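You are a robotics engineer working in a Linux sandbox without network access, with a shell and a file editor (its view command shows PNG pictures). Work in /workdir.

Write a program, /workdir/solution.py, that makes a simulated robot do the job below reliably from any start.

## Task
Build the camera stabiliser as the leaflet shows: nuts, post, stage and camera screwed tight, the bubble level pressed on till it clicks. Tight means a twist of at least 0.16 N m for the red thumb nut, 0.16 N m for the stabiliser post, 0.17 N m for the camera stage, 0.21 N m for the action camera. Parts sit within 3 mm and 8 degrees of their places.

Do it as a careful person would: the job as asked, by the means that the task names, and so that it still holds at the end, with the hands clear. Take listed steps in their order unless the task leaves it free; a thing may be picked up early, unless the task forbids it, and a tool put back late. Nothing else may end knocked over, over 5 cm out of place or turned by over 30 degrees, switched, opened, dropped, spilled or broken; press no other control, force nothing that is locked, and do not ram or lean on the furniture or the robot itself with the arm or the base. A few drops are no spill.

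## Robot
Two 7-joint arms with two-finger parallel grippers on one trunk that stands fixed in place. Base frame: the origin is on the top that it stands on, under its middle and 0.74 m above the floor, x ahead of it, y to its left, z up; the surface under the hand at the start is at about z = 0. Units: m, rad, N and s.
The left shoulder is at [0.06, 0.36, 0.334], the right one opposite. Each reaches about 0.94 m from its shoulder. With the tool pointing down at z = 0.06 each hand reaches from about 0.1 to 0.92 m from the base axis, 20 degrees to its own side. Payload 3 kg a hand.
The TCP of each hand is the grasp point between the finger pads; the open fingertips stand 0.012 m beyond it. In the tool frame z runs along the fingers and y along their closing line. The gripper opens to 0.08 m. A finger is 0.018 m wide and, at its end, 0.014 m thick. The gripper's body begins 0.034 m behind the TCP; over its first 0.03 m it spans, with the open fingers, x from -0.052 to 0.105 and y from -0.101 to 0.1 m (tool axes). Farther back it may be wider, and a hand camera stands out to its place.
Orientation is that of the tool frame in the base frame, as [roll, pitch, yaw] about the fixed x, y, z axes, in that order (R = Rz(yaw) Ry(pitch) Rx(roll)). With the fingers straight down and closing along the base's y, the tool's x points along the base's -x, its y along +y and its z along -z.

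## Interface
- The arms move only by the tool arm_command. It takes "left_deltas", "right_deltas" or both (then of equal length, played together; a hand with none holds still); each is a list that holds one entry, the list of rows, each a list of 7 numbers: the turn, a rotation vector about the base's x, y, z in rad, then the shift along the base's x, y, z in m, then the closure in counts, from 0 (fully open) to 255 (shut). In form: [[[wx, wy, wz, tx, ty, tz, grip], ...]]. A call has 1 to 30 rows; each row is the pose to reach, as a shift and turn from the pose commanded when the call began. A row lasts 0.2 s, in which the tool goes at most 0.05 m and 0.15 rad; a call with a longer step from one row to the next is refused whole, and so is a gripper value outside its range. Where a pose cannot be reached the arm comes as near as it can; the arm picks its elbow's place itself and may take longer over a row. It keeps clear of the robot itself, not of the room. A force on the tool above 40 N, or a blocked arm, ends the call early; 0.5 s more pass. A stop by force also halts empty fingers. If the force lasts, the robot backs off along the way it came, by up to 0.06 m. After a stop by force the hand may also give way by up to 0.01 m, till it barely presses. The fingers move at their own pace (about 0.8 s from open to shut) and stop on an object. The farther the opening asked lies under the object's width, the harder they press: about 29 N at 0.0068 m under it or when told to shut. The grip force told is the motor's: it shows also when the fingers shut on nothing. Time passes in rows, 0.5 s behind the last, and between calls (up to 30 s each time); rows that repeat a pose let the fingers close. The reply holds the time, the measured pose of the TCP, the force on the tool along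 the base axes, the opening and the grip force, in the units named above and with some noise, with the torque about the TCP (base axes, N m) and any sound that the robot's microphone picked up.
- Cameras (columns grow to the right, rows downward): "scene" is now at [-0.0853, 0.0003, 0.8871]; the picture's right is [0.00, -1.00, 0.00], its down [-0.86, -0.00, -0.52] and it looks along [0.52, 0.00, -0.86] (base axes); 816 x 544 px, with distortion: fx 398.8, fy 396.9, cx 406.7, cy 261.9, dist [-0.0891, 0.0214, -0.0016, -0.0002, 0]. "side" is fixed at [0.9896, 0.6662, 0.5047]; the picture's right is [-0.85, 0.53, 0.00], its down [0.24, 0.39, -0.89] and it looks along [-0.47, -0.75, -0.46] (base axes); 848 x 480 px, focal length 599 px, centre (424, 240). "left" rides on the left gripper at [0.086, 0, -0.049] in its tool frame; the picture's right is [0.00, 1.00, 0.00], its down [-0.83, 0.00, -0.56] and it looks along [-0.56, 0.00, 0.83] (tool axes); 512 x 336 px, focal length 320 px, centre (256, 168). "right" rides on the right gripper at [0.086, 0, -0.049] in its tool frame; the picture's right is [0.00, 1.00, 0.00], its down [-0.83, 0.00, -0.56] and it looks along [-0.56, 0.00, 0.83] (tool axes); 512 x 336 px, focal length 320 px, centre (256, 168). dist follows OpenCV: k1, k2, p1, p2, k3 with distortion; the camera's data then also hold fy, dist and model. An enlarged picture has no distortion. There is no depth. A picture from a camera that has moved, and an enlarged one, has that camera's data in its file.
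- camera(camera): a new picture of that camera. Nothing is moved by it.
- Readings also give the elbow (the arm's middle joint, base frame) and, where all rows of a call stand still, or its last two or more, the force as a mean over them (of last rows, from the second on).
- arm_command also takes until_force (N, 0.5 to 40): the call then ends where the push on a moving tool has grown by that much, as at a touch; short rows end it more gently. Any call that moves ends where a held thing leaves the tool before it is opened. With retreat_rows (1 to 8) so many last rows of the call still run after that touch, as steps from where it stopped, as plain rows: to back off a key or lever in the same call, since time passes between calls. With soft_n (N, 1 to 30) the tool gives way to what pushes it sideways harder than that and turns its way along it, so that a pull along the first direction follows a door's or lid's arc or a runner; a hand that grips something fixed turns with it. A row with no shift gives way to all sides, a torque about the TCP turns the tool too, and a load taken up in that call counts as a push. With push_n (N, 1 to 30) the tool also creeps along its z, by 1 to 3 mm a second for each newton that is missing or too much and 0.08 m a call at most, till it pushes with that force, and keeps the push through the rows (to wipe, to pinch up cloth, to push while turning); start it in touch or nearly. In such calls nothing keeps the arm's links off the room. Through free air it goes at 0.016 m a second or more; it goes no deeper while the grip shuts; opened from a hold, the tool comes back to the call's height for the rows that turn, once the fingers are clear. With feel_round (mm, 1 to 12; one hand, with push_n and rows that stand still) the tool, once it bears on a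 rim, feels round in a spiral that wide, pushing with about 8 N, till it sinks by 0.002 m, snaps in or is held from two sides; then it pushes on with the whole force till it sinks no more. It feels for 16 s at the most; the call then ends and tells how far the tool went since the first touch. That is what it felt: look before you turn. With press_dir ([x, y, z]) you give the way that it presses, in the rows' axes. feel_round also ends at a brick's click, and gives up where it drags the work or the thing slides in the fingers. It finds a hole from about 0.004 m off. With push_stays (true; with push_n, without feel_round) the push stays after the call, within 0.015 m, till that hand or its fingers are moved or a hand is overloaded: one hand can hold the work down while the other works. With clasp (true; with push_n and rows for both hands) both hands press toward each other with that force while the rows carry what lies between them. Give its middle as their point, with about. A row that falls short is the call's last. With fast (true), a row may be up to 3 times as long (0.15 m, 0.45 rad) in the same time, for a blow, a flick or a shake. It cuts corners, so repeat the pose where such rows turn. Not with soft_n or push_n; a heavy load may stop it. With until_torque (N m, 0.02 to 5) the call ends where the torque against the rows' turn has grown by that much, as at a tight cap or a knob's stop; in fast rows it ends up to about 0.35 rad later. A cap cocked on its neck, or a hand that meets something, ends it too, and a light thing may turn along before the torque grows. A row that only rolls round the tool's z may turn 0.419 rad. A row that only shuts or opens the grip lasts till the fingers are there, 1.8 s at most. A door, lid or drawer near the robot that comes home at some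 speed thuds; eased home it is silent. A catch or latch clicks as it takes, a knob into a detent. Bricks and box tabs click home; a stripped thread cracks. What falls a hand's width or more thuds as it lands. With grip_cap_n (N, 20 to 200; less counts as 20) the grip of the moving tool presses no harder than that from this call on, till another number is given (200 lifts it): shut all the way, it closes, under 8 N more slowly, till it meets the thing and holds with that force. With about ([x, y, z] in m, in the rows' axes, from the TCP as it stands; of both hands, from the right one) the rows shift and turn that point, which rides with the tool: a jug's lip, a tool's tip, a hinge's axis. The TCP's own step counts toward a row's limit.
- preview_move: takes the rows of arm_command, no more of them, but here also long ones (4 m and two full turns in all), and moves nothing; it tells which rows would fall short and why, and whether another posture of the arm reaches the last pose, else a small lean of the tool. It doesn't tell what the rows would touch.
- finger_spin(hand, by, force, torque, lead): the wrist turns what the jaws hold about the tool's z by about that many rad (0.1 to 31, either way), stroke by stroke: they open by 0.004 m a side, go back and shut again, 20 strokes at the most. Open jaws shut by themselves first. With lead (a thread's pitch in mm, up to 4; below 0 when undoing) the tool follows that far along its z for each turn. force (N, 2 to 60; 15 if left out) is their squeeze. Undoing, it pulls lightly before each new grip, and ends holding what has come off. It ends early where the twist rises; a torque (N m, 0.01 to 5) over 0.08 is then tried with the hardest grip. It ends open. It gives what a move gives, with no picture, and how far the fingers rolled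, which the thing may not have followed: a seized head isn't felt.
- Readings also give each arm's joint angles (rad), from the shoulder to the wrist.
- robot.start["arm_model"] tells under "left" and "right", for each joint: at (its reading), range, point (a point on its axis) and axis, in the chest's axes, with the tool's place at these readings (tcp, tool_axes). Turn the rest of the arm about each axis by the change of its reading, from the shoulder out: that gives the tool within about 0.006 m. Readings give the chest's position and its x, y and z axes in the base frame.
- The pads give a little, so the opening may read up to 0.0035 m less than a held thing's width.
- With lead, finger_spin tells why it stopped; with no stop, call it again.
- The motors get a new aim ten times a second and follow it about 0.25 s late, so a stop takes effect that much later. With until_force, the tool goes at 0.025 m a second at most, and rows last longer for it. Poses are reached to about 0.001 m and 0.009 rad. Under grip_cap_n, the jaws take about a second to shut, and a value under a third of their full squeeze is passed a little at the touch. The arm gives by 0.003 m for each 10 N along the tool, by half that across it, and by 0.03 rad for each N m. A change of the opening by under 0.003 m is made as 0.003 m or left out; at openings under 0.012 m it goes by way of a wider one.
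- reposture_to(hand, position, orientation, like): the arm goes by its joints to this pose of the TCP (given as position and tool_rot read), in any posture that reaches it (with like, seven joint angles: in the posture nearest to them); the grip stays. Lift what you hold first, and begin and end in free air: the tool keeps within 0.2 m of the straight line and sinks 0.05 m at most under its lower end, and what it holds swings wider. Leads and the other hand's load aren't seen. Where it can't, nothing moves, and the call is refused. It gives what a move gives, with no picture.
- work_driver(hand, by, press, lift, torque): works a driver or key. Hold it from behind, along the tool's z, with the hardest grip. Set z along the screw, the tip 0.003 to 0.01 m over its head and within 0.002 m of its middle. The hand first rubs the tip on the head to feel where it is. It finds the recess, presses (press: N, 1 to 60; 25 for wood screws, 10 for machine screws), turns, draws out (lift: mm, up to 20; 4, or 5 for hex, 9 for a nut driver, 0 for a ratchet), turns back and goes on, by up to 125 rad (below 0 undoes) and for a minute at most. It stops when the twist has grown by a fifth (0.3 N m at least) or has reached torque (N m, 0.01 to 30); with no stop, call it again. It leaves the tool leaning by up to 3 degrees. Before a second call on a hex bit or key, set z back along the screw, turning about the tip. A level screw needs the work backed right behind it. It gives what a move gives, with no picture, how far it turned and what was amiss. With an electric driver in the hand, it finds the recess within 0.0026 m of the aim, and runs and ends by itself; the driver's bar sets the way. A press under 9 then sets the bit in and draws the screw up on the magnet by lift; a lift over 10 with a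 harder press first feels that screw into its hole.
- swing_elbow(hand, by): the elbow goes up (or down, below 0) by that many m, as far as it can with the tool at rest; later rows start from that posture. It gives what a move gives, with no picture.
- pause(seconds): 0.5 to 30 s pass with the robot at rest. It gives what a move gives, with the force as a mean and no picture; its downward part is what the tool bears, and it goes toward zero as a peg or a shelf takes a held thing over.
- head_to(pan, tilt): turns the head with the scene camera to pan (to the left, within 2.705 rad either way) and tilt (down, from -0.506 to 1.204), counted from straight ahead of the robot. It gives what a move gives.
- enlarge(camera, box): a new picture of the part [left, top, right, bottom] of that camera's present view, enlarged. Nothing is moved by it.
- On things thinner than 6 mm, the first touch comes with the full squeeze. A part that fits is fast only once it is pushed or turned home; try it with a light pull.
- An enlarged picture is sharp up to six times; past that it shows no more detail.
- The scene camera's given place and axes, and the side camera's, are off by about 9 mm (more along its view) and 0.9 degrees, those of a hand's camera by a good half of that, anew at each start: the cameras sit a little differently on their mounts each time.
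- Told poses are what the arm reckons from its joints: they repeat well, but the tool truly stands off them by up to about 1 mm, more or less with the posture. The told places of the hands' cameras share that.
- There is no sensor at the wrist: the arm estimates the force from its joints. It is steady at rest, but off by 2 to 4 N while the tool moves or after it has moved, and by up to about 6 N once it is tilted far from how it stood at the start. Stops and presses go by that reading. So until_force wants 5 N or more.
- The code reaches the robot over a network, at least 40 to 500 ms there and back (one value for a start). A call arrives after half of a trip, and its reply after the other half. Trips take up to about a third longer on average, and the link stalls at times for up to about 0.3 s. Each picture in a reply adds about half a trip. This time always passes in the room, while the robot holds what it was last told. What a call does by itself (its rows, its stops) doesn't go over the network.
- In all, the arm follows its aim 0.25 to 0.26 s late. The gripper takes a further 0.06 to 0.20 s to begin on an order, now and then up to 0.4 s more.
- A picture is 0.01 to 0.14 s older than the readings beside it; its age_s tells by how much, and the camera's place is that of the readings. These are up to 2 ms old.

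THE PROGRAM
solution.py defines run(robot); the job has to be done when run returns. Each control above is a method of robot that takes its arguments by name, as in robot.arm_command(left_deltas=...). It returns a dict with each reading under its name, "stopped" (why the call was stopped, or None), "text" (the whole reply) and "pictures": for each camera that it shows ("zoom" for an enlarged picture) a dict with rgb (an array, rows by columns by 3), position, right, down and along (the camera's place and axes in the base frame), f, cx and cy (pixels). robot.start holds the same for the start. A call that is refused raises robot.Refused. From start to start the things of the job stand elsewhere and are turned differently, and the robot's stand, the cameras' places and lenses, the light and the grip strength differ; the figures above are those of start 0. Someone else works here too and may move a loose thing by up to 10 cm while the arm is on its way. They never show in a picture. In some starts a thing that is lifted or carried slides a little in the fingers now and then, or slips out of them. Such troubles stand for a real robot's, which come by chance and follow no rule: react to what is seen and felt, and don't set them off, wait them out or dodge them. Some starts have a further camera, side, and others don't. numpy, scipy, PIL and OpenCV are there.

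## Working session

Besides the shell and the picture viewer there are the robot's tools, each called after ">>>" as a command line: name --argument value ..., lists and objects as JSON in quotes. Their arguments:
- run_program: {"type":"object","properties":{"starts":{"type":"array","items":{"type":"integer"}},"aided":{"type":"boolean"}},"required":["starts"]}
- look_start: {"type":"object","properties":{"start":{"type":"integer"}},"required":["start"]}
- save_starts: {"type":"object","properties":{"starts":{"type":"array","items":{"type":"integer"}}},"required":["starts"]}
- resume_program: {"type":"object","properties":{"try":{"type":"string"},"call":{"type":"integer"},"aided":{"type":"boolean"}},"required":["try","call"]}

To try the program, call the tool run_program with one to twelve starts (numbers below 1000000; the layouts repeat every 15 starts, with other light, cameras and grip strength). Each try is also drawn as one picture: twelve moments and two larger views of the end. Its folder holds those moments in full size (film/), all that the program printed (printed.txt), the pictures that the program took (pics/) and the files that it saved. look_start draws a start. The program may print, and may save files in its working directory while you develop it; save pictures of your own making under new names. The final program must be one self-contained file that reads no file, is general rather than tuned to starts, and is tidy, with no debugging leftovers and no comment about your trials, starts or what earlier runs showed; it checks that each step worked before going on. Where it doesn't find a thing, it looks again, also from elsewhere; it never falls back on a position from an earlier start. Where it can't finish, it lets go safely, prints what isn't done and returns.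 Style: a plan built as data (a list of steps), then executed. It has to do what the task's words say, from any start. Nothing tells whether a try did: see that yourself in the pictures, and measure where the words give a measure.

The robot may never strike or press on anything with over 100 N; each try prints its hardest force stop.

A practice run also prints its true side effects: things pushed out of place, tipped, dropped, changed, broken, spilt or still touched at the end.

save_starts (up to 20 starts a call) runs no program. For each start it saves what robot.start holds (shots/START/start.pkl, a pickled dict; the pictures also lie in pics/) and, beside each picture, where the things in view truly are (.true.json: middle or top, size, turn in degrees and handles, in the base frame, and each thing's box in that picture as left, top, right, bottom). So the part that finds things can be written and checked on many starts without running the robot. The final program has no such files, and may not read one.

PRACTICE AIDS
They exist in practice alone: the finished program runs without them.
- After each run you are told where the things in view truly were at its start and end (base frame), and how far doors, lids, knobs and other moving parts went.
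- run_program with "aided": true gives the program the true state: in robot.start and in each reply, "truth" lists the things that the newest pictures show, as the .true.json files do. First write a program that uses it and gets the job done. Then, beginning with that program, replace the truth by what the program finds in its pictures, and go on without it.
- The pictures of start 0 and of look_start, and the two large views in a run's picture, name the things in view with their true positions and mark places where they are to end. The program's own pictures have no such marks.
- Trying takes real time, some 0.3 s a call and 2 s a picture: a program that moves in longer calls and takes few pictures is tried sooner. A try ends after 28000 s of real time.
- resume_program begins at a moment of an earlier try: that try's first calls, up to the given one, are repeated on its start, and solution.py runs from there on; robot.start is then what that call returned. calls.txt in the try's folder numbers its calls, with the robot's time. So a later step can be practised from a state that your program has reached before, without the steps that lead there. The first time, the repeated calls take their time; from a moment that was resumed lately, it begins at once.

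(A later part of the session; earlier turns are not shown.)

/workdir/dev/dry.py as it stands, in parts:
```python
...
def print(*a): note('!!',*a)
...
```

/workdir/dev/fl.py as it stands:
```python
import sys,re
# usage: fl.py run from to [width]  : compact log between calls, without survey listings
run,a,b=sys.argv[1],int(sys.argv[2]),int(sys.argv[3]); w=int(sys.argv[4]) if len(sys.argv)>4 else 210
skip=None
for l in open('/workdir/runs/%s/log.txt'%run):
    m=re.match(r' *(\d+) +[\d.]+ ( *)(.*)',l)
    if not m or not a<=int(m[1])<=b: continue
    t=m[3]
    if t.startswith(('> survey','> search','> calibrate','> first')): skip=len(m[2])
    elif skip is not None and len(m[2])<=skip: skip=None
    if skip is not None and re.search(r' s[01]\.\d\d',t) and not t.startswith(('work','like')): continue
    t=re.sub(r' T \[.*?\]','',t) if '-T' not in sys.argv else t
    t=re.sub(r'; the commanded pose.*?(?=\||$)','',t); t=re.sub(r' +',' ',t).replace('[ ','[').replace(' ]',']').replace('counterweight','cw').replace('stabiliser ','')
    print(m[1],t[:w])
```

```bash
cd /workdir && python dev/fl.py 028_start72 134 160 260 | grep -v "^[0-9]* work 0" | head -50; echo ------; python dev/fl.py 028_start79 103 118 260 | grep -v "^[0-9]* work 0" | head -40; echo -----;  python dev/fl.py 028_start79 228 300 200 | grep -v "^[0-9]* work 0\|likeness" | cut -c1-170 | head -90
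```

```text
134 height -1.0 True large cw [494.5 72.9 33.] yaw 90.2 tilt 0.0 s0.62 | err [-0.5 0.9 -1.] true yaw 144.0 tilt 0 foot foot [494.7 0.6 12.] yaw 90.2 tilt 0.0 s0.00 | err [-0.3 0.6 -0.1] true yaw 90.0 tilt 0
134 === STEP 5 put on a large cw wall 340
134 > fetch 
134 > examine right large cw
135 . r n12 g0 p [374.8 -393.7 129.2] yaw 0.3 tilt 14.9 F [-0.8, 1.0, 0.4] gap 80.0 gf 0 el 0.66 q [0.7 -0.2 -0.8 2.8 -0.3 0.7 0.1] 
137 . r n30 g0 p [391.4 -363.2 134.] yaw -119.8 tilt 0.0 F [-1.6, -1.7, 0.5] gap 80.0 gf 0 el 0.59 q [1.1 -0.7 -1.4 2.9 -1.1 0.8 -3.5] 
138 . r n1 g0 p [391.4 -363.1 134.1] yaw -120.1 tilt 0.0 F [-1.6, -1.6, 0.5] gap 80.0 gf 0 el 0.59 q 
139 large cw [374.7 -393.8 0.] yaw -179.4 tilt 0.0 s0.31 | err [0.7 -0.8 0.] true yaw 114.0 tilt 0
139 > grip right large cw 
140 . r n3 g63 p [385.7 -373.1 112.6] yaw -119.6 tilt 0.0 F [0.2, -0.5, 0.6] gap 60.1 gf 0 el 0.60 q right hand out of reach, approached as far as the arm can: row 1 (row 1: the arm would meet the robot's body; short by 0.012 m and 0.0 rad)
140 FAILED the arm was held up on its way
140 FAILED the arm was held up on its way
140 > free_hands
141 . r n1 g25 p [385.7 -373.1 112.6] yaw -119.6 tilt 0.1 F [0.2, -0.5, 0.5] gap 72.0 gf 0 el 0.60 q 
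142 . r n3 g25 p [385.2 -373. 167.4] yaw -119.6 tilt 0.0 F [0.3, -1.2, -0.4] gap 72.0 gf 0 el 0.58 q 
142 > survey
143 . r n6 g25 p [385. -373.5 380.2] yaw -119.6 tilt 0.1 F [-1.7, 0.1, -1.0] gap 72.0 gf 0 el 0.50 q 
144 . r repo n1 g0 p [359.9 -619.8 360.2] yaw -34.4 tilt 0.1 F [-0.5, -0.2, 0.8] gap 72.0 gf 0 el 0.65 q 
146 === STEP 5 put on a large cw wall 369
146 > fetch 
146 > examine right large cw
147 . r n9 g0 p [375.9 -393.7 128.4] yaw -0.0 tilt 14.9 F [-1.1, -0.4, 0.7] gap 80.0 gf 0 el 0.66 q [0. -0.1 -0.1 2.8 -0.1 0.7 -0.1] 
149 . r n28 g0 p [405.1 -375.9 133.7] yaw -150.1 tilt 0.4 F [-0.7, -0.1, -0.2] gap 80.0 gf 0 el 0.66 q [0.4 -0.2 -0.5 2.9 -0.2 0.4 -3.5] 
150 large cw [374.8 -393.1 1.3] yaw 0.2 tilt 3.8 s0.31 | err [0.9 0.2 1.3] true yaw 114.0 tilt 0
150 > grip right large cw 
151 . r n30 g63 p [381.5 -386.2 83.] yaw -24.8 tilt 3.0 F [-0.8, -0.2, 1.2] gap 60.1 gf 0 el 0.65 q [-0. -0. -0.1 2.9 -0.2 0.2 0.6] 
152 . r n9 g63 p [375.7 -389.4 69.4] yaw -87.4 tilt 3.5 F [0.1, -1.2, 0.2] gap 60.1 gf 0 el 0.65 q [-0. 0. -0.1 3. -0.4 0.2 1.7] 
153 likeness grip 0.18 large cw [374.6 -392.1 1.2] yaw 0.2 tilt 3.8 s0.31 | err [0.7 1.2 1.1] true yaw 114.0 tilt 0
153 FAILED the large cw has moved
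153 FAILED the large cw has moved
153 > free_hands
154 . r n1 g25 p [375.5 -389.4 69.2] yaw -87.3 tilt 3.6 F [0.2, -1.2, 0.2] gap 72.0 gf 0 el 0.65 q 
155 . r n3 g25 p [375.7 -386.1 123.9] yaw -87.2 tilt 3.6 F [-1.0, -0.9, 0.2] gap 72.0 gf 0 el 0.66 q 
155 > survey
156 . r n7 g25 p [375.7 -385.8 380.5] yaw -87.3 tilt 3.6 F [-1.3, -1.3, 0.6] gap 72.0 gf 0 el 0.62 q 
157 . r repo n1 g0 p [359.9 -620.5 360.1] yaw -34.4 tilt 0.3 F [-0.6, 0.1, 0.8] gap 72.0 gf 0 el 0.65 q 
159 === STEP 5 put on a large cw wall 400
159 > fetch 
159 > examine right large cw
160 . r n9 g0 p [375.8 -393.4 128.9] yaw 0.1 tilt 15.0 F [-1.0, -0.1, 1.5] gap 80.0 gf 0 el 0.66 q [-0. -0.1 -0.1 2.8 -0.1 0.7 -0.] 
------
103 . r n5 g0 p [323.2 -218.8 108.4] yaw -119.6 tilt 19.8 F [-0.5, 1.8, -0.8] gap 79.9 gf 0 el 0.66 q 
105 . r n13 g0 p [322.3 -295. 84.8] yaw 150.2 tilt 19.9 F [1.8, -0.2, 0.8] gap 79.9 gf 0 el 0.66 q [0.4 -0.1 -0.2 2.9 0.4 0.6 -2.8] 
106 large cw [291. -277.3 0.] yaw 3.3 tilt 0.0 s0.59 | err [-0. -0.3 0.] true yaw -38.0 tilt 0
106 > restage right large cw
106 > grip right large cw 
107 . r n20 g63 p [317. -275.8 64.5] yaw 3.5 tilt 30.3 F [2.0, -0.7, 1.2] gap 59.9 gf 0 el 0.64 q [0.6 0.1 -0.3 2.8 0.2 0.8 0.] 
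108 likeness grip 0.57 large cw [290.4 -277.2 -0.] yaw 3.3 tilt 0.0 s0.59 | err [-0.6 -0.2 -0.] true yaw -38.0 tilt 0
109 . r n1 g63 p [311.8 -275.9 55.2] yaw 3.6 tilt 30.3 F [2.4, 0.4, 0.5] gap 59.9 gf 0 el 0.63 q 
110 . r n5 g63 _force=8 p [288.9 -277.7 16.2] yaw 3.7 tilt 30.3 F [1.4, 2.4, 0.2] gap 59.9 gf 0 el 0.62 q 
111 . r n1 g255 p [289.2 -277.6 16.3] yaw 3.6 tilt 30.3 F [1.1, 1.7, -0.5] gap 43.9 gf 35 el 0.62 q stops so far: 1, the hardest at 40 N | stopped in row 1: the force on the tool passed its limit at 40 N (the readings are from after the stop); 
111 grasp [290.1 -277.3 16.5] yaw -176.7 tilt 150.0 gap 60 margin 18 cost 0.74 load [-9.3 -0. 13.5] yaw -179.8 tilt 149.7
112 . r n3 g255 p [288.3 -277.6 36.1] yaw 3.6 tilt 30.2 F [1.8, 1.1, -1.8] gap 43.9 gf 35 el 0.63 q stops so far: 1, the hardest at 40 N
113 . r n2 g255 p [288.8 -277.5 71.6] yaw 3.6 tilt 30.2 F [2.6, 1.4, -1.0] gap 43.9 gf 35 el 0.65 q stops so far: 1, the hardest at 40 N
114 likeness measure_load 0.21 large cw [293. -277.6 54.1] yaw 3.3 tilt 4.7 s0.59 | err [1.6 0.4 -1.] true yaw -38.0 tilt 0
114 likeness measure_load 0.22 large cw [293.5 -277.6 51.9] yaw 3.2 tilt 4.7 s0.59 | err [2.1 0.5 -3.1] true yaw -38.0 tilt 0
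114 likeness measure_load 0.21 large cw [294. -277.5 50.2] yaw 3.2 tilt 5.6 s0.59 | err [2.5 0.5 -4.8] true yaw -38.0 tilt 0
114 > lay_down right
115 . r n7 g255 p [548.1 -265.9 64.3] yaw 3.9 tilt 34.7 F [2.3, 1.5, -0.9] gap 43.9 gf 34 el 0.54 q stops so far: 1, the hardest at 40 N
116 . r n4 g255 _force=8 p [547.9 -265.3 30.] yaw 4.0 tilt 34.7 F [1.8, -0.2, -0.3] gap 43.7 gf 35 el 0.52 q stops so far: 1, the hardest at 40 N
117 . r n1 g77 p [547.9 -265.3 30.1] yaw 4.0 tilt 34.7 F [1.7, -0.2, 0.9] gap 55.8 gf 0 el 0.52 q stops so far: 1, the hardest at 40 N
118 . r n3 g77 p [579.5 -264.9 75.3] yaw 3.9 tilt 34.7 F [2.2, 0.9, 0.7] gap 55.8 gf 0 el 0.53 q stops so far: 1, the hardest at 40 N
118 > examine right large cw
-----
229 . r n30 g0 p [524.9 -184.4 100.5] yaw -121.8 tilt 0.3 F [0.7, 1.1, -0.3] gap 79.7 gf 0 el 0.46 q [2.1 -1.1 -1.8 2.3 -1.4 1.1 -3.] stops so far: 1, the hardest at 40 N
230 . r n5 g0 p [527.7 -184.7 96.9] yaw -90.1 tilt 0.2 F [0.9, 1.4, 0.4] gap 79.7 gf 0 el 0.44 q stops so far: 1, the hardest at 40 N
231 red thumb nut [528.2 -184.3 12.] yaw 1.2 tilt 0.0 s0.66 | err [0.2 -0.3 0.] true yaw 133.0 tilt 0
231 > restage right red thumb nut
231 > grip right red thumb nut 
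232 . r n3 g121 p [527.7 -184.6 83.2] yaw -104.0 tilt 0.1 F [-0.9, 1.4, 0.9] gap 41.8 gf 0 el 0.44 q stops so far: 1, the hardest at 40 N
234 . r n1 g121 p [527.7 -184.5 72.9] yaw -104.0 tilt 0.1 F [-0.6, 1.3, 1.3] gap 41.8 gf 0 el 0.44 q stops so far: 1, the hardest at 40 N
235 . r n5 g121 _force=8 p [527.9 -184.7 27.9] yaw -104.0 tilt 0.1 F [0.0, 0.9, 0.3] gap 41.8 gf 0 el 0.42 q stops so far: 1, the hardest at 40 N
236 . r n1 g255 p [527.8 -184.6 27.8] yaw -104.0 tilt 0.1 F [0.0, 0.9, 0.4] gap 27.2 gf 35 el 0.42 q stops so far: 1, the hardest at 40 N
236 grasp [528.2 -184.3 28.] yaw 76.2 tilt 180.0 gap 42 margin 18 cost 0.21 load [0.9 0. 15.8] yaw 74.8 tilt 179.9
237 . r n3 g255 p [527.9 -184.3 47.6] yaw -104.0 tilt 0.1 F [0.8, 0.9, 0.1] gap 27.2 gf 35 el 0.42 q stops so far: 1, the hardest at 40 N
238 . r n2 g255 p [528.1 -184.5 82.8] yaw -104.0 tilt 0.1 F [0.2, 0.6, 0.5] gap 27.2 gf 35 el 0.44 q stops so far: 1, the hardest at 40 N
239 > lay_down right
240 . r n30 g255 p [530.3 -184.1 62.1] yaw 16.0 tilt 0.6 F [0.6, 1.7, 1.4] gap 27.2 gf 34 el 0.51 q [2.3 -0.9 -2. 2.3 -1.2 0.8 0.9] stops so far: 1, the hardest at 40 N
241 . r n1 g255 p [530.4 -184.3 62.1] yaw 16.1 tilt 0.6 F [0.6, 1.7, 1.3] gap 27.2 gf 35 el 0.51 q stops so far: 1, the hardest at 40 N
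242 . r n4 g255 _force=8 p [529.7 -184.2 27.9] yaw 16.1 tilt 0.6 F [0.7, 0.4, 2.4] gap 27.2 gf 36 el 0.49 q stops so far: 1, the hardest at 40 N | stopped in row 4: F was
243 . r n1 g130 p [529.7 -184.2 27.8] yaw 16.1 tilt 0.6 F [0.6, 0.6, 2.0] gap 39.1 gf 0 el 0.49 q stops so far: 1, the hardest at 40 N
244 . r n3 g130 p [530. -184.1 82.7] yaw 16.1 tilt 0.6 F [0.5, 1.9, 0.8] gap 39.1 gf 0 el 0.52 q stops so far: 1, the hardest at 40 N
244 cpu lay_down 83
244 cpu restage 84
244 > examine right red thumb nut
245 . r n4 g0 p [505.6 -184.9 129.6] yaw -0.2 tilt 0.4 F [0.4, 2.2, 0.9] gap 79.6 gf 0 el 0.56 q stops so far: 1, the hardest at 40 N
247 . r n30 g0 p [527. -184.3 100.4] yaw -121.4 tilt 0.1 F [0.8, 0.6, 1.4] gap 79.6 gf 0 el 0.44 q [2.1 -1.2 -1.8 2.3 -1.4 1.2 -3.] stops so far: 1, the hardest at 40 N
248 . r n5 g0 p [530. -184.2 96.3] yaw -89.8 tilt 0.2 F [-0.3, 1.5, 0.8] gap 79.6 gf 0 el 0.42 q stops so far: 1, the hardest at 40 N
249 red thumb nut [529. -184.5 12.] yaw 0.9 tilt 0.0 s0.70 | err [0. 0.5 0.] true yaw -107.0 tilt 0
249 > restage right red thumb nut
249 > grip right red thumb nut 
250 . r n3 g121 p [530.4 -184.4 83.3] yaw -103.9 tilt 0.2 F [0.2, 2.0, 2.1] gap 41.6 gf 0 el 0.42 q stops so far: 1, the hardest at 40 N
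252 . r n1 g121 p [530.1 -183.7 72.4] yaw -103.8 tilt 0.2 F [0.4, 1.5, 1.3] gap 41.6 gf 0 el 0.42 q stops so far: 1, the hardest at 40 N
253 . r n5 g121 _force=8 p [530. -183.1 28.4] yaw -103.8 tilt 0.2 F [0.5, 1.5, 2.0] gap 41.6 gf 0 el 0.40 q stops so far: 1, the hardest at 40 N
254 . r n1 g255 p [530. -183.1 28.3] yaw -103.8 tilt 0.2 F [0.2, 1.3, 2.3] gap 26.1 gf 35 el 0.40 q stops so far: 1, the hardest at 40 N
254 grasp [529. -184.5 28.] yaw 75.9 tilt 180.0 gap 42 margin 18 cost 0.21 load [-1.2 0. 16.3] yaw 75.3 tilt 179.8
255 . r n3 g255 p [530. -183.4 48.] yaw -103.8 tilt 0.2 F [1.1, 1.3, 0.6] gap 26.1 gf 36 el 0.41 q stops so far: 1, the hardest at 40 N
256 . r n2 g255 p [530.1 -184.1 83.7] yaw -103.8 tilt 0.2 F [0.4, 1.8, 0.0] gap 26.1 gf 35 el 0.42 q stops so far: 1, the hardest at 40 N
257 > lay_down right
258 . r n30 g255 p [529.5 -183.3 65.7] yaw 18.2 tilt 0.6 F [-1.1, 1.8, 1.1] gap 26.1 gf 35 el 0.48 q [2.3 -1. -2. 2.3 -1.3 0.9 0.9] stops so far: 1, the hardest at 40 N
259 . r n5 g255 p [529.8 -183.4 62.6] yaw -13.8 tilt 0.6 F [0.4, 1.5, 0.7] gap 26.1 gf 35 el 0.49 q stops so far: 1, the hardest at 40 N
260 . r n4 g255 _force=8 p [529.7 -183.6 28.1] yaw -13.9 tilt 0.6 F [0.3, 0.4, 1.5] gap 26.1 gf 35 el 0.47 q stops so far: 1, the hardest at 40 N
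261 . r n1 g133 p [529.7 -183.6 28.1] yaw -13.9 tilt 0.6 F [0.0, 0.6, 1.1] gap 38.2 gf 0 el 0.47 q stops so far: 1, the hardest at 40 N
262 . r n3 g133 p [528.7 -183.6 83.2] yaw -13.9 tilt 0.6 F [0.1, 1.9, 0.5] gap 38.2 gf 0 el 0.50 q stops so far: 1, the hardest at 40 N
262 cpu lay_down 88
262 cpu restage 89
262 FAILED found no way to take the red thumb nut
262 cpu fetch 497
262 > free_hands
263 . r n1 g94 p [528.8 -183.5 82.8] yaw -13.9 tilt 0.6 F [0.1, 1.9, 0.7] gap 50.0 gf 0 el 0.50 q stops so far: 1, the hardest at 40 N
264 . r n3 g94 p [529. -182.7 137.4] yaw -13.8 tilt 0.5 F [0.3, 1.4, 1.0] gap 50.0 gf 0 el 0.53 q stops so far: 1, the hardest at 40 N
264 > survey
265 . r n7 g94 p [529.1 -183.1 380.7] yaw -13.8 tilt 0.5 F [1.0, 1.6, 1.4] gap 50.0 gf 0 el 0.58 q stops so far: 1, the hardest at 40 N
266 . r repo n1 g0 p [359.9 -619.8 360.1] yaw -34.3 tilt 0.3 F [0.4, 1.7, 0.6] gap 50.0 gf 0 el 0.65 q stops so far: 1, the hardest at 40 N
269 === STEP 8 screw on a thumb nut wall 1389
269 > fetch 
269 > examine right red thumb nut
270 . r n13 g0 p [507.5 -184.6 129.5] yaw 0.1 tilt 0.6 F [-0.1, 0.7, 1.5] gap 79.9 gf 0 el 0.63 q [0.2 0.2 0.2 2.5 -0.1 0.5 0.4] stops so far: 1, the hardest at 40 N
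272 . r n13 g0 p [529.8 -183.9 96.3] yaw 89.8 tilt 0.3 F [-0.2, 1.8, 0.3] gap 79.9 gf 0 el 0.61 q [-0. 0.3 0.4 2.4 -0.3 0.5 -1.] stops so far: 1, the hardest at 40 N
273 red thumb nut [530.4 -183.7 12.] yaw -176.8 tilt 0.0 s0.61 | err [-0.6 0.3 0.] true yaw -15.0 tilt 0
273 > grip right red thumb nut 
274 . r n2 g121 p [531.2 -184.2 82.6] yaw 93.1 tilt 0.3 F [0.2, 1.2, 1.3] gap 41.9 gf 0 el 0.60 q stops so far: 1, the hardest at 40 N
276 . r n1 g121 p [531.5 -184.4 73.3] yaw 93.1 tilt 0.2 F [0.5, 1.3, 1.9] gap 41.9 gf 0 el 0.60 q stops so far: 1, the hardest at 40 N
277 . r n5 g121 _force=8 p [530.7 -184.9 28.3] yaw 93.1 tilt 0.2 F [-1.4, 1.8, 1.5] gap 41.9 gf 0 el 0.57 q stops so far: 1, the hardest at 40 N
278 . r n1 g255 p [530.8 -184.9 28.2] yaw 93.1 tilt 0.2 F [-1.2, 1.8, 1.5] gap 26.1 gf 35 el 0.57 q stops so far: 1, the hardest at 40 N
278 grasp [530.4 -183.7 28.] yaw -86.8 tilt 180.0 gap 42 margin 18 cost 0.21 load [-0.3 0. 16.2] yaw 89.9 tilt 179.8
279 . r n3 g255 p [531.2 -184.9 48.1] yaw 93.1 tilt 0.2 F [-0.1, 1.1, 0.5] gap 26.1 gf 35 el 0.58 q stops so far: 1, the hardest at 40 N
280 . r n2 g255 p [531.4 -185.1 82.5] yaw 93.1 tilt 0.2 F [-0.6, 0.4, 1.0] gap 26.1 gf 35 el 0.60 q stops so far: 1, the hardest at 40 N
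281 . r n11 g255 p [493.9 72. 126.7] yaw 15.1 tilt 0.6 F [-1.2, 1.5, -0.2] gap 26.1 gf 35 el 0.58 q [0.6 0.5 0.2 2. -0.1 0.7 0.6] stops so far: 1, the hardest at 40 N
282 . r n9 g255 p [494.8 71.7 127.3] yaw -144.4 tilt 0.5 F [-1.4, 1.5, 0.7] gap 26.1 gf 35 el 0.55 q [0. 0.7 0.8 2. -0.7 0.8 -2.6] stops so far: 1, the hardest at 40 N
282 > thread_on right 
282 > line_up right 
283 tip [495.4 72.1 65.8] home [495.2 71.9 68.7] yaw 35.6 tilt 179.8 load [0.3 -0. 15.7] yaw 89.9 tilt 179.8 foot [495.4 0.2 12.] yaw 90.4 tilt 0.0
284 . r n5 g255 p [495.6 71.7 84.3] yaw -144.3 tilt 0.4 F [-0.3, 0.7, 1.0] gap 26.1 gf 36 el 0.53 q stops so far: 1, the hardest at 40 N
285 . r n4 g255 _force=8 p [495.5 71.5 77.2] yaw -144.3 tilt 0.4 F [0.5, 1.8, 1.6] gap 26.1 gf 35 el 0.52 q stops so far: 1, the hardest at 40 N | stopped in row 4: F was
285 > turn_tight right 
286 . r n30 g255 torque=0.4 p [496.1 72.2 76.2] yaw -22.7 tilt 0.4 F [0.6, 3.6, -0.7] gap 26.1 gf 35 el 0.55 q [0.8 0.6 -0. 2. 0. 0.6 1.2] stops so far: 1, the hardest at
287 . r n1 g255 torque=0.4 p [496.1 72.3 76.2] yaw -30.9 tilt 0.4 F [1.8, 3.6, -0.8] gap 26.1 gf 35 el 0.55 q stops so far: 1, the hardest at 40 N
288 . r n2 g255 p [496.2 72.3 76.2] yaw -33.6 tilt 0.4 F [0.5, 3.9, -0.8] gap 26.1 gf 35 el 0.55 q stops so far: 1, the hardest at 40 N
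289 . r n1 g133 p [496.2 71.4 76.1] yaw -33.7 tilt 0.4 F [-0.4, 0.8, 0.8] gap 38.2 gf 0 el 0.55 q stops so far: 1, the hardest at 40 N
289 twist 0.05 turned 0
290 . r n1 g133 p [496.2 71.5 76.] yaw -33.6 tilt 0.4 F [-0.4, 0.9, 0.9] gap 38.2 gf 0 el 0.55 q stops so far: 1, the hardest at 40 N
291 . r n12 g133 p [496.2 71.7 76.2] yaw -117.0 tilt 0.4 F [-0.1, 0.6, 0.7] gap 38.2 gf 0 el 0.51 q [0. 0.8 0.8 1.9 -0.8 0.8 -3.] stops so far: 1, the hardest at 40 N
292 . r n1 g255 p [496.2 71.9 76.6] yaw -117.1 tilt 0.4 F [0.4, 0.0, 0.6] gap 26.8 gf 35 el 0.51 q stops so far: 1, the hardest at 40 N
293 . r n12 g255 torque=0.4 p [496.3 71.7 75.6] yaw -28.0 tilt 0.3 F [-1.1, 3.0, 1.2] gap 26.8 gf 35 el 0.55 q [0.8 0.6 -0. 2. 0. 0.6 1.2] stops so far: 1, the hardest at
294 . r n2 g255 p [496.3 71.7 75.6] yaw -30.7 tilt 0.3 F [-0.1, 2.4, 0.5] gap 26.8 gf 35 el 0.55 q stops so far: 1, the hardest at 40 N
295 . r n1 g133 p [496.3 71.7 75.6] yaw -30.7 tilt 0.3 F [-0.3, 2.4, 0.2] gap 37.8 gf 0 el 0.55 q stops so far: 1, the hardest at 40 N
295 twist 0.00 turned 249
296 . r n1 g133 p [496.3 71.7 75.6] yaw -30.7 tilt 0.3 F [-0.3, 2.3, 0.3] gap 37.8 gf 0 el 0.55 q stops so far: 1, the hardest at 40 N
297 . r n12 g133 p [495.6 71.7 76.] yaw -116.2 tilt 0.4 F [0.2, 1.4, 0.5] gap 37.8 gf 0 el 0.51 q [0. 0.8 0.8 1.9 -0.8 0.8 -3.] stops so far: 1, the hardest at 40 N
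298 . r n1 g255 p [495.8 71.5 75.9] yaw -116.5 tilt 0.3 F [0.5, 1.0, 0.5] gap 26.8 gf 35 el 0.51 q stops so far: 1, the hardest at 40 N
299 . r n12 g255 torque=0.4 p [496. 71.5 74.8] yaw -28.1 tilt 0.3 F [-0.6, 3.1, 1.1] gap 26.8 gf 35 el 0.55 q [0.8 0.6 -0. 2. 0. 0.6 1.3] stops so far: 1, the hardest at 
300 . r n2 g255 p [496. 71.5 74.8] yaw -30.6 tilt 0.3 F [0.6, 2.0, 1.5] gap 26.8 gf 35 el 0.55 q stops so far: 1, the hardest at 40 N
```

```bash
cd /workdir && ls runs/028_start72 | grep "v013[6-9]\|v015[0-3]\|v016"; python - <<'E'
import cv2,glob,numpy as np
fs=sorted(glob.glob('/workdir/runs/028_start72/v0139*')+glob.glob('/workdir/runs/028_start72/v0150*')+glob.glob('/workdir/runs/028_start72/v0153*')+glob.glob('/workdir/runs/028_start72/v016[0-9]*grip*'))
ims=[cv2.imread(f) for f in fs][:6]
while len(ims)<6: ims.append(ims[0]*0)
cv2.imwrite('/workdir/tmp/m.jpg',np.vstack([np.hstack(ims[:3]),np.hstack(ims[3:])]))
print(fs)
E
```

```text
v0139_35_examine.jpg
v0139_36_examine.jpg
v0150_39_examine.jpg
v0150_40_examine.jpg
v0153_41_failed_grip.jpg
v0163_44_examine.jpg
v0163_45_examine.jpg
v0168_46_grip.jpg
['/workdir/runs/028_start72/v0139_35_examine.jpg', '/workdir/runs/028_start72/v0139_36_examine.jpg', '/workdir/runs/028_start72/v0150_39_examine.jpg', '/workdir/runs/028_start72/v0150_40_examine.jpg', '/workdir/runs/028_start72/v0153_41_failed_grip.jpg', '/workdir/runs/028_start72/v0168_46_grip.jpg']
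```

View /workdir/tmp/m.jpg

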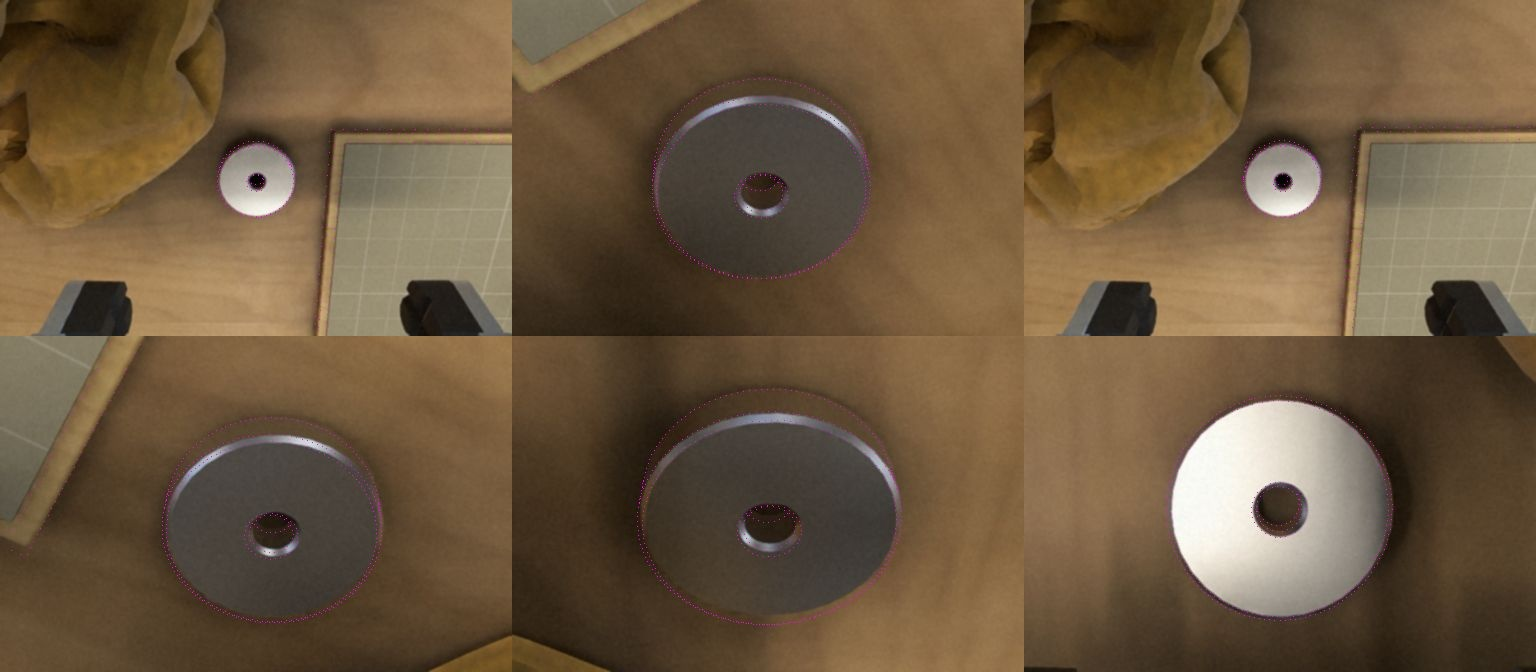

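```bash
cd /workdir && grep -H "likeness grip" runs/02[0-8]_*/log.txt | awk '{print $6, $0}' | sort -n | head -30 | cut -c1-220; echo; grep -h "FAILED" runs/02[58]_*/log.txt | sed 's/^ *[0-9]* *[0-9.]* *//' | sort | uniq -c | sort -rn; cat dev/wrap.py | head -150
```

```text
0.00 runs/024_start48/log.txt:   48  110.5     likeness grip 0.00 large counterweight [315.1 -52.5  -0. ] yaw -1.2 tilt 0.0 s0.52 | err [10.1 62.5 -0. ] true yaw 52.0 tilt 0
0.00 runs/028_start76/log.txt:  189  411.4     likeness grip 0.00 small counterweight [ 297.6 -372.3   -0. ] yaw 179.4 tilt 0.0 s0.80 | err [  7.6 -91.3  -0.5] true yaw 20.0 tilt 0
0.01 runs/025_start66/log.txt:  600 1172.7    likeness grip 0.01 action camera [ 550.6 -289.5   12.2] yaw 162.1 tilt 0.0 s0.59 | err [ 46.6 -50.4  -0.7] true yaw 163.0 tilt 0
0.01 runs/028_start77/log.txt:  126  256.9    likeness grip 0.01 small counterweight [ 611.7 -165.5   12. ] yaw -0.5 tilt 0.0 s0.60 | err [ 42.7 -69.5  -0.5] true yaw -92.0 tilt 0
0.02 runs/020_start25/log.txt:  114  205.7    likeness grip 0.02 large counterweight [ 406.8 -251.2   12. ] yaw 2.6 tilt 0.0 s0.55 | err [-61.2  19.8   0. ] true yaw 10.0 tilt 0
0.02 runs/023_start31/log.txt:  343  701.2    likeness grip 0.02 action camera [609.4  45.1  12.2] yaw -48.1 tilt 0.0 s0.59 | err [53.9 -4.1 -0.6] true yaw -52.0 tilt 0
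0.03 runs/028_start74/log.txt:   52  109.5    likeness grip 0.03 large counterweight [ 372.9 -204.4   12. ] yaw -3.3 tilt 0.0 s0.53 | err [-48.1  77.6  -0. ] true yaw -8.0 tilt 0
0.04 runs/023_start44/log.txt:  281  545.3    likeness grip 0.04 action camera [594.3 188.7  12.2] yaw 93.8 tilt 0.0 s0.63 | err [71.6 13.9 -0.7] true yaw 95.0 tilt 0
0.04 runs/025_start63/log.txt:  150  247.3    likeness grip 0.04 small counterweight [ 360.6 -126.8   12. ] yaw -0.1 tilt 0.0 s0.67 | err [-10.4  60.2  -0.5] true yaw -84.0 tilt 0
0.18 runs/028_start72/log.txt:  153  309.1    likeness grip 0.18 large counterweight [ 374.6 -392.1    1.2] yaw 0.2 tilt 3.8 s0.31 | err [0.7 1.2 1.1] true yaw 114.0 tilt 0
0.23 runs/020_start22/log.txt:   87  181.9    likeness grip 0.23 large counterweight [ 346.2 -261.8    7.8] yaw 0.2 tilt 19.9 s0.39 | err [-0.8  0.5  0.5] true yaw 1.0 tilt 20
0.23 runs/028_start73/log.txt:  538 1000.9     likeness grip 0.23 gimbal handle [380.8 182.8  27.8] yaw -164.5 tilt 88.8 s0.35 | err [ 2.2 -1.3  5.7] true yaw 177.0 tilt 90
0.24 runs/023_start31/log.txt:  419  873.7    likeness grip 0.24 action camera [491.7 -94.8 203.3] yaw -164.7 tilt 0.0 s0.41 | err [-3.2  9.3  1.5] true yaw 15.0 tilt 0
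0.24 runs/025_start57/log.txt:   86  152.0     likeness grip 0.24 large counterweight [ 374.4 -394.    -0. ] yaw -0.1 tilt 0.0 s0.25 | err [-0.6 -1.  -0. ] true yaw 114.0 tilt 0
0.26 runs/024_start48/log.txt:  565 1179.7    likeness grip 0.26 gimbal handle [495.4   3.8 148.1] yaw 71.8 tilt 0.0 s0.47 | err [2.1 0.7 2.1] true yaw 71.0 tilt 4
0.27 runs/023_start44/log.txt:   75  145.1    likeness grip 0.27 large counterweight [ 562.6 -313.5   12.1] yaw 179.8 tilt 0.0 s0.47 | err [-0.4  0.5  0.1] true yaw -178.0 tilt 0
0.27 runs/024_start47/log.txt:  102  171.3    likeness grip 0.27 large counterweight [ 401.8 -354.7    9.6] yaw 4.7 tilt 26.0 s0.42 | err [-0.3 -0.9 -0.9] true yaw -125.0 tilt 26
0.27 runs/024_start56/log.txt:   49   99.3    likeness grip 0.27 large counterweight [591.1 -57.3  12.2] yaw 1.3 tilt 0.0 s0.45 | err [0.1 0.7 0.2] true yaw -98.0 tilt 0
0.28 runs/024_start52/log.txt:  102  198.8    likeness grip 0.28 large counterweight [ 347.2 -262.6    7.2] yaw 1.0 tilt 19.9 s0.57 | err [ 0.2 -0.3 -0.1] true yaw 1.0 tilt 20
0.30 runs/020_start20/log.txt:  602 1299.8    likeness grip 0.30 gimbal handle [493.5  -2.7 148.1] yaw 85.2 tilt 0.0 s0.32 | err [2.4 0.1 2.1] true yaw 86.0 tilt 4
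0.30 runs/024_start55/log.txt:  491  860.9    likeness grip 0.30 gimbal handle [497.4   0.4 148.1] yaw 22.2 tilt 0.0 s0.62 | err [ 2.3 -0.7  1.1] true yaw 23.0 tilt 4
0.30 runs/025_start67/log.txt:   87  163.7    likeness grip 0.30 large counterweight [ 347.1 -261.9    7.4] yaw 8.9 tilt 20.1 s0.54 | err [0.1 0.3 0.1] true yaw 1.0 tilt 20
0.31 runs/020_start20/log.txt:  592 1277.3    likeness grip 0.31 gimbal handle [493.3  -2.7 148.1] yaw 74.5 tilt 0.0 s0.44 | err [ 1.4 -0.6  1.1] true yaw 75.0 tilt 3
0.31 runs/023_start30/log.txt:  315  598.2     likeness grip 0.31 action camera [522.5 272.9  35.4] yaw 90.5 tilt 90.3 s0.60 | err [-3.4 -0.   0.1] true yaw 89.0 tilt 90
0.31 runs/024_start47/log.txt:   49   95.4    likeness grip 0.31 large counterweight [589.5 -54.8  12.2] yaw -179.4 tilt 0.0 s0.49 | err [-0.5  0.2  0.2] true yaw -90.0 tilt 0
0.31 runs/024_start50/log.txt:  519  966.2    likeness grip 0.31 gimbal handle [495.8  -1.2 148.1] yaw 75.8 tilt 0.0 s0.47 | err [ 2.  -0.5  2.1] true yaw 76.0 tilt 4
0.31 runs/024_start56/log.txt:   68  125.4    likeness grip 0.31 large counterweight [390.6 -91.6  12.2] yaw -0.1 tilt 0.0 s0.43 | err [-0.4  0.4  0.2] true yaw -54.0 tilt 0
0.32 runs/020_start16/log.txt:   93  160.0    likeness grip 0.32 large counterweight [ 582.  -506.     0.2] yaw -0.8 tilt 0.0 s0.52 | err [ 0.  -1.   0.2] true yaw 66.0 tilt 0
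0.32 runs/021_start20/log.txt:  592 1273.9    likeness grip 0.32 gimbal handle [493.6  -2.8 148.1] yaw 74.7 tilt 0.0 s0.44 | err [ 1.6 -0.7  1.1] true yaw 75.0 tilt 3
0.33 runs/020_start17/log.txt:  109  191.2    likeness grip 0.33 large counterweight [ 401.7 -353.9    9.4] yaw -1.2 tilt 25.9 s0.47 | err [-0.3 -0.1 -1.1] true yaw -125.0 tilt 26

     21 FAILED the work is not where it was
     18 FAILED the fingers did not close well on the action camera
     12 FAILED the large counterweight is not where it was seen
      8 FAILED the large counterweight slipped out of the fingers
      7 FAILED the small counterweight has moved
      7 FAILED the gimbal handle slipped out of the fingers
      6 FAILED the two views of the large counterweight do not agree
      6 FAILED the stabiliser post is not where it was seen
      5 FAILED the small counterweight slipped out of the fingers
      4 FAILED the two views of the stabiliser post do not agree
      4 FAILED the large counterweight has moved
      3 FAILED the fingers met something on their way to the red thumb nut
      3 FAILED the action camera slipped out of the fingers
      3 FAILED no stabiliser post is to be seen
      2 FAILED the two views of the top collar do not agree
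      2 FAILED the fingers met something on their way to the large counterweight
      2 FAILED the fingers did not close well on the large counterweight
      2 FAILED the arm was held up on its way
      2 FAILED the action camera has moved
      2 FAILED the action camera does not lie in the fingers as it should
      1 FAILED the stabiliser post has come off its thread
      1 FAILED the camera stage slipped out of the fingers
      1 FAILED no large counterweight is to be seen
      1 FAILED found no way to take the red thumb nut


# ======== DEV HARNESS
import pickle,time as _time,base64,traceback,functools,types
np.set_printoptions(precision=1,suppress=True,linewidth=250); cv2.setNumThreads(1)
_log=open(OPT.get('log','log.txt'),'w'); _S=types.SimpleNamespace(n=0,t=0,depth=0,truth=[],views=[],job=None,t0=_time.time(),pic=0)
def L(*a): print('%5d %6.1f'%(_S.n,_S.t),' '*_S.depth,*a,file=_log,flush=True)
def PS(p): return '%s yaw %.1f tilt %.1f'%(p.p*1000,p.yaw/DEG,p.tilt/DEG)
def TS(t):
    s='%s %s s%.2f'%(t.kind.name,PS(t.pose),t.score)
    c=[u for u in _S.truth if u['name']==t.kind.name and 'tilt' in u]
    if c:
        u=min(c,key=lambda u:norm(t.centre-u['centre'])); s+=' | err %s true yaw %s tilt %s'%((t.centre-u['centre'])*1000,u['yaw'],u['tilt'])
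    return s
class Proxy:
    def __init__(s,r,start): s._r=r; s.start=start; s.Refused=r.Refused
    def __getattr__(s,name):
        def call(**kw):
            _S.n+=1
            if _time.time()-_S.t0>OPT.get('wall',3600) or _S.n>OPT.get('calls',1800): L('LIMIT'); print('LIMIT'); raise SystemError
            try: r=getattr(s._r,name)(**kw)
            except s._r.Refused as e: _S.n-=OPT.get('refused_uncounted',0); L('REFUSED',name,e); raise
            _S.t=r.get('time',_S.t)
            if r.get('truth') and r.get('pictures'): _S.truth=r['truth']
            side=kw.get('hand') or ('left' if 'left_deltas' in kw else 'right' if 'right_deltas' in kw else None)
            if side:
                rows=np.array(kw.get(side+'_deltas',[[[0]*7]])[0]); R=Rotation.from_euler('xyz',r[side+'_tool_rot']).as_matrix()
                extra=[l for l in r['text'].split('\n') if l and not l.startswith(('left_','right_','chest','head pan','time','left joints','right joints'))]
                L('.',side[0],name[:4]*(name!='arm_command'),'n%d'%len(rows),'g%d'%rows[-1][6],*['%s=%s'%(k[-6:],v) for k,v in kw.items() if k.startswith(('until','push','feel'))],'p',np.array(r[side+'_position'])*1000,'yaw %.1f tilt %.1f'%(Pose(R=R@DOWN).yaw/DEG,angle_between(R[:,2],-Z)/DEG),'F',r[side+'_wrist_force'],'T',r[side+'_ft_torque'],'gap %.1f gf %.0f el %.2f'%(r[side+'_finger_gap']*1000,r[side+'_grip_force'],r[side+'_elbow'][2]),'q',np.array(r[side+'_joint angles']) if len(rows)>8 else '',' | '.join(extra).replace('the commanded pose is now the measured one','').replace('the force on the tool changed by as much as','F').replace('the torque grew by the amount asked','T').replace(' (%s hand)'%side,'')[:300])
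            return r
        return call
def _draw(view,things):
    im=view.rgb[...,::-1].clip(0,255).astype('u1').copy()
    for t in things:
        P,T=t.outline(view.eye,max(5*view.scale(t.centre),1*MM)); P=P[view.in_sight(P,[o for o in things if o is not t])]
        for u in view.project(P): cv2.circle(im,(int(round(u[0])),int(round(u[1]))),0,(255,0,255),-1)
    return im
def _save(tag,extra=()):
    if not OPT.get('pics',1): _S.views=[]; return
    b=_S.job.bench; things=[t for t in [*b.things,*extra] if t]
    for v in _S.views[-3:]:
        _S.pic+=1; ex=[a.load.moved(v.tool) for a in _S.job.arms if a.load and hasattr(v,'tool') and tag in('line_up','measure_load')]
        try: cv2.imwrite('v%04d_%d_%s.jpg'%(_S.n,_S.pic,tag),_draw(v,things+ex),[1,80])
        except Exception as e: L('draw failed',e)
    _S.views=[]
def _wrap(cls,name,after=None,save=False):
    f=getattr(cls,name)
    @functools.wraps(f)
    def g(self,*a,**k):
        c0=_time.process_time(); L('>',name,*[x.kind.name if isinstance(x,Thing) else x.side if isinstance(x,Arm) else x.name if isinstance(x,Kind) else '' for x in a]); _S.depth+=1
        try:
            r=f(self,*a,**k)
            if after: after(self,r,*a)
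            if save: _save(name)
            return r
        except Failed as e:
            L('FAILED',e); _save('failed_'+name); raise
        finally:
            _S.depth-=1
            if _time.process_time()-c0>8: L('cpu',name,'%.0f'%(_time.process_time()-c0))
    setattr(cls,name,g)
def _all(self,r,*a):
    for t in self.bench.things: L(TS(t))
_snap=Camera.view
def snap(self,*a): v=_snap(self,*a); _S.views.append(v); return v
Camera.view=snap
_lk=likeness
def likeness(things,views,others=(),**k):
    s=_lk(things,views,others,**k)
    import sys
    fn=sys._getframe(1).f_code.co_name
    if fn in('grip','measure_load'): L('likeness',fn,'%.2f'%s,TS(things[0]))
    if fn=='seek_work': L('work %.2f'%s,PS(things[0].pose))
    return s
_wrap(Job,'thread_bites',lambda s,r,*a:L('bites',r))
_wrap(Eyes,'first_survey',_all,True); _wrap(Eyes,'survey',_all,True); _wrap(Eyes,'search',_all,True)
_wrap(Eyes,'calibrate',lambda s,r,a:(L('mount',a.camera.mount.p*1000,turn_vector(a.camera.mount.R)/DEG,a.camera.mat_colour),_all(s,r)),True)
_wrap(Eyes,'examine',lambda s,r,a,t:L(TS(t)),True)
_wrap(Job,'grip',lambda s,r,a,t,g,c:L('grasp',PS(g.pose),'gap %.0f margin %.0f cost %.2f'%(g.gap*1000,g.margin*1000,g.cost),'load',PS(a.load.pose)),True)
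_wrap(Job,'line_up',lambda s,r,a,st:L('tip',r[0]*1000,'home',PS(r[1]),'load',PS(a.load.pose),'foot',PS(s.bench.foot.pose)),True)
_wrap(Job,'sight',lambda s,r,a,st,p:L('height %.1f'%((p.pose.p[2]-s.seat(st).p[2])*1000),r,TS(p),'foot',TS(s.bench.foot)),True)
_wrap(Job,'way_to_swing',lambda s,r,a,p,v,an:L('swing %.1f'%(an/DEG),r and '%.1f'%(r[0]/DEG)))
for _n in ('restage','lay_down','fetch','thread_on','free_hands','take_hold'): _wrap(Job,_n,None,_n=='restage')
_tt=Job.try_twist
def try_twist(s,a,g): r=_tt(s,a,g); L('twist %.2f turned %.0f'%(r,s.turned/DEG)); return r
Job.try_twist=try_twist
for _n in ('turn_tight','push_to_click'): _wrap(Job,_n,lambda s,r,*a:L('felt',r))
_KINDS={k.name:k for k in (*PARTS,FOOT,PEG,PIN,MAT,LEAFLET)}
def _dump(job):
    b=job.bench; T=lambda ts:[(t.kind.name,t.pose.p.tolist(),t.pose.R.tolist(),float(t.score)) for t in ts]; P=lambda p:(p.p.tolist(),p.R.tolist())
    st={k:v for k,v in job.robot.start.items() if k not in('pictures','truth','text')}; st['text']=''
    st['pictures']={c:{k:(v.shape if k=='rgb' else np.array(v).tolist()) for k,v in p.items()} for c,p in job.robot.start['pictures'].items()}
    return dict(start=st,mat=T([b.mat]),fixtures=T(b.fixtures),built=T(b.built),loose=T(b.loose),left=len(job.to_do),n=_S.n,head=P(job.eyes.head_pose),
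        cams=[(P(c.mount),c.mat_colour.tolist()) for c in [a.camera for a in job.arms]+[job.eyes.head]],cal=[a.calibrated for a in job.arms],closure=[a.closure for a in job.arms])
def _step(f):
    def g(job,step):
        k=len(PLAN)-len(job.to_do)
        if k>=OPT.get('stop',99): raise SystemError
        L('=== STEP',k,step.name,'wall %.0f'%(_time.time()-_S.t0))
        if k and OPT.get('pics',1) and not getattr(step,'dumped',0): open('state%02d.txt'%k,'w').write(repr(_dump(job))); step.dumped=1
        return f(job,step)
    return g
_ACT={s:s.action for s in PLAN}
def run(robot):
    st=OPT.get('state')
    if st:
        for p in st['start']['pictures'].values(): p['rgb']=np.zeros(p['rgb'],'u1')
    job=_S.job=Job(Proxy(robot,st['start'] if st else robot.start),PLAN)
    if st:
        b=job.bench; T=lambda ts:[Thing(_KINDS[n],Pose(p,R),s) for n,p,R,s in ts]
        b.mat,=T(st['mat']); b.fixtures,b.built,b.loose=T(st['fixtures']),T(st['built']),T(st['loose']); job.to_do=job.to_do[-st['left']:]; _S.n=st['n']; job.eyes.head_pose=Pose(*st['head'])
        for c,(m,col) in zip([a.camera for a in job.arms]+[job.eyes.head],st['cams']): c.mount,c.mat_colour=Pose(*m),np.array(col)
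        for a,c,cl in zip(job.arms,st['cal'],st['closure']): a.calibrated=c; a.closure=cl; a.read(robot.start); a.aim=a.pose
    for s in PLAN: s.action=_step(_ACT[s]); s.dumped=0
    try:
        if 'extra' in globals(): extra(job)
        else: job.carry_out()
    except SystemError: pass
    except Exception: L(traceback.format_exc()); print(traceback.format_exc()[-500:])
    L('END left',len(job.to_do)); print('left',len(job.to_do),'t',_S.t,'wall %.0f'%(_time.time()-_S.t0))
```

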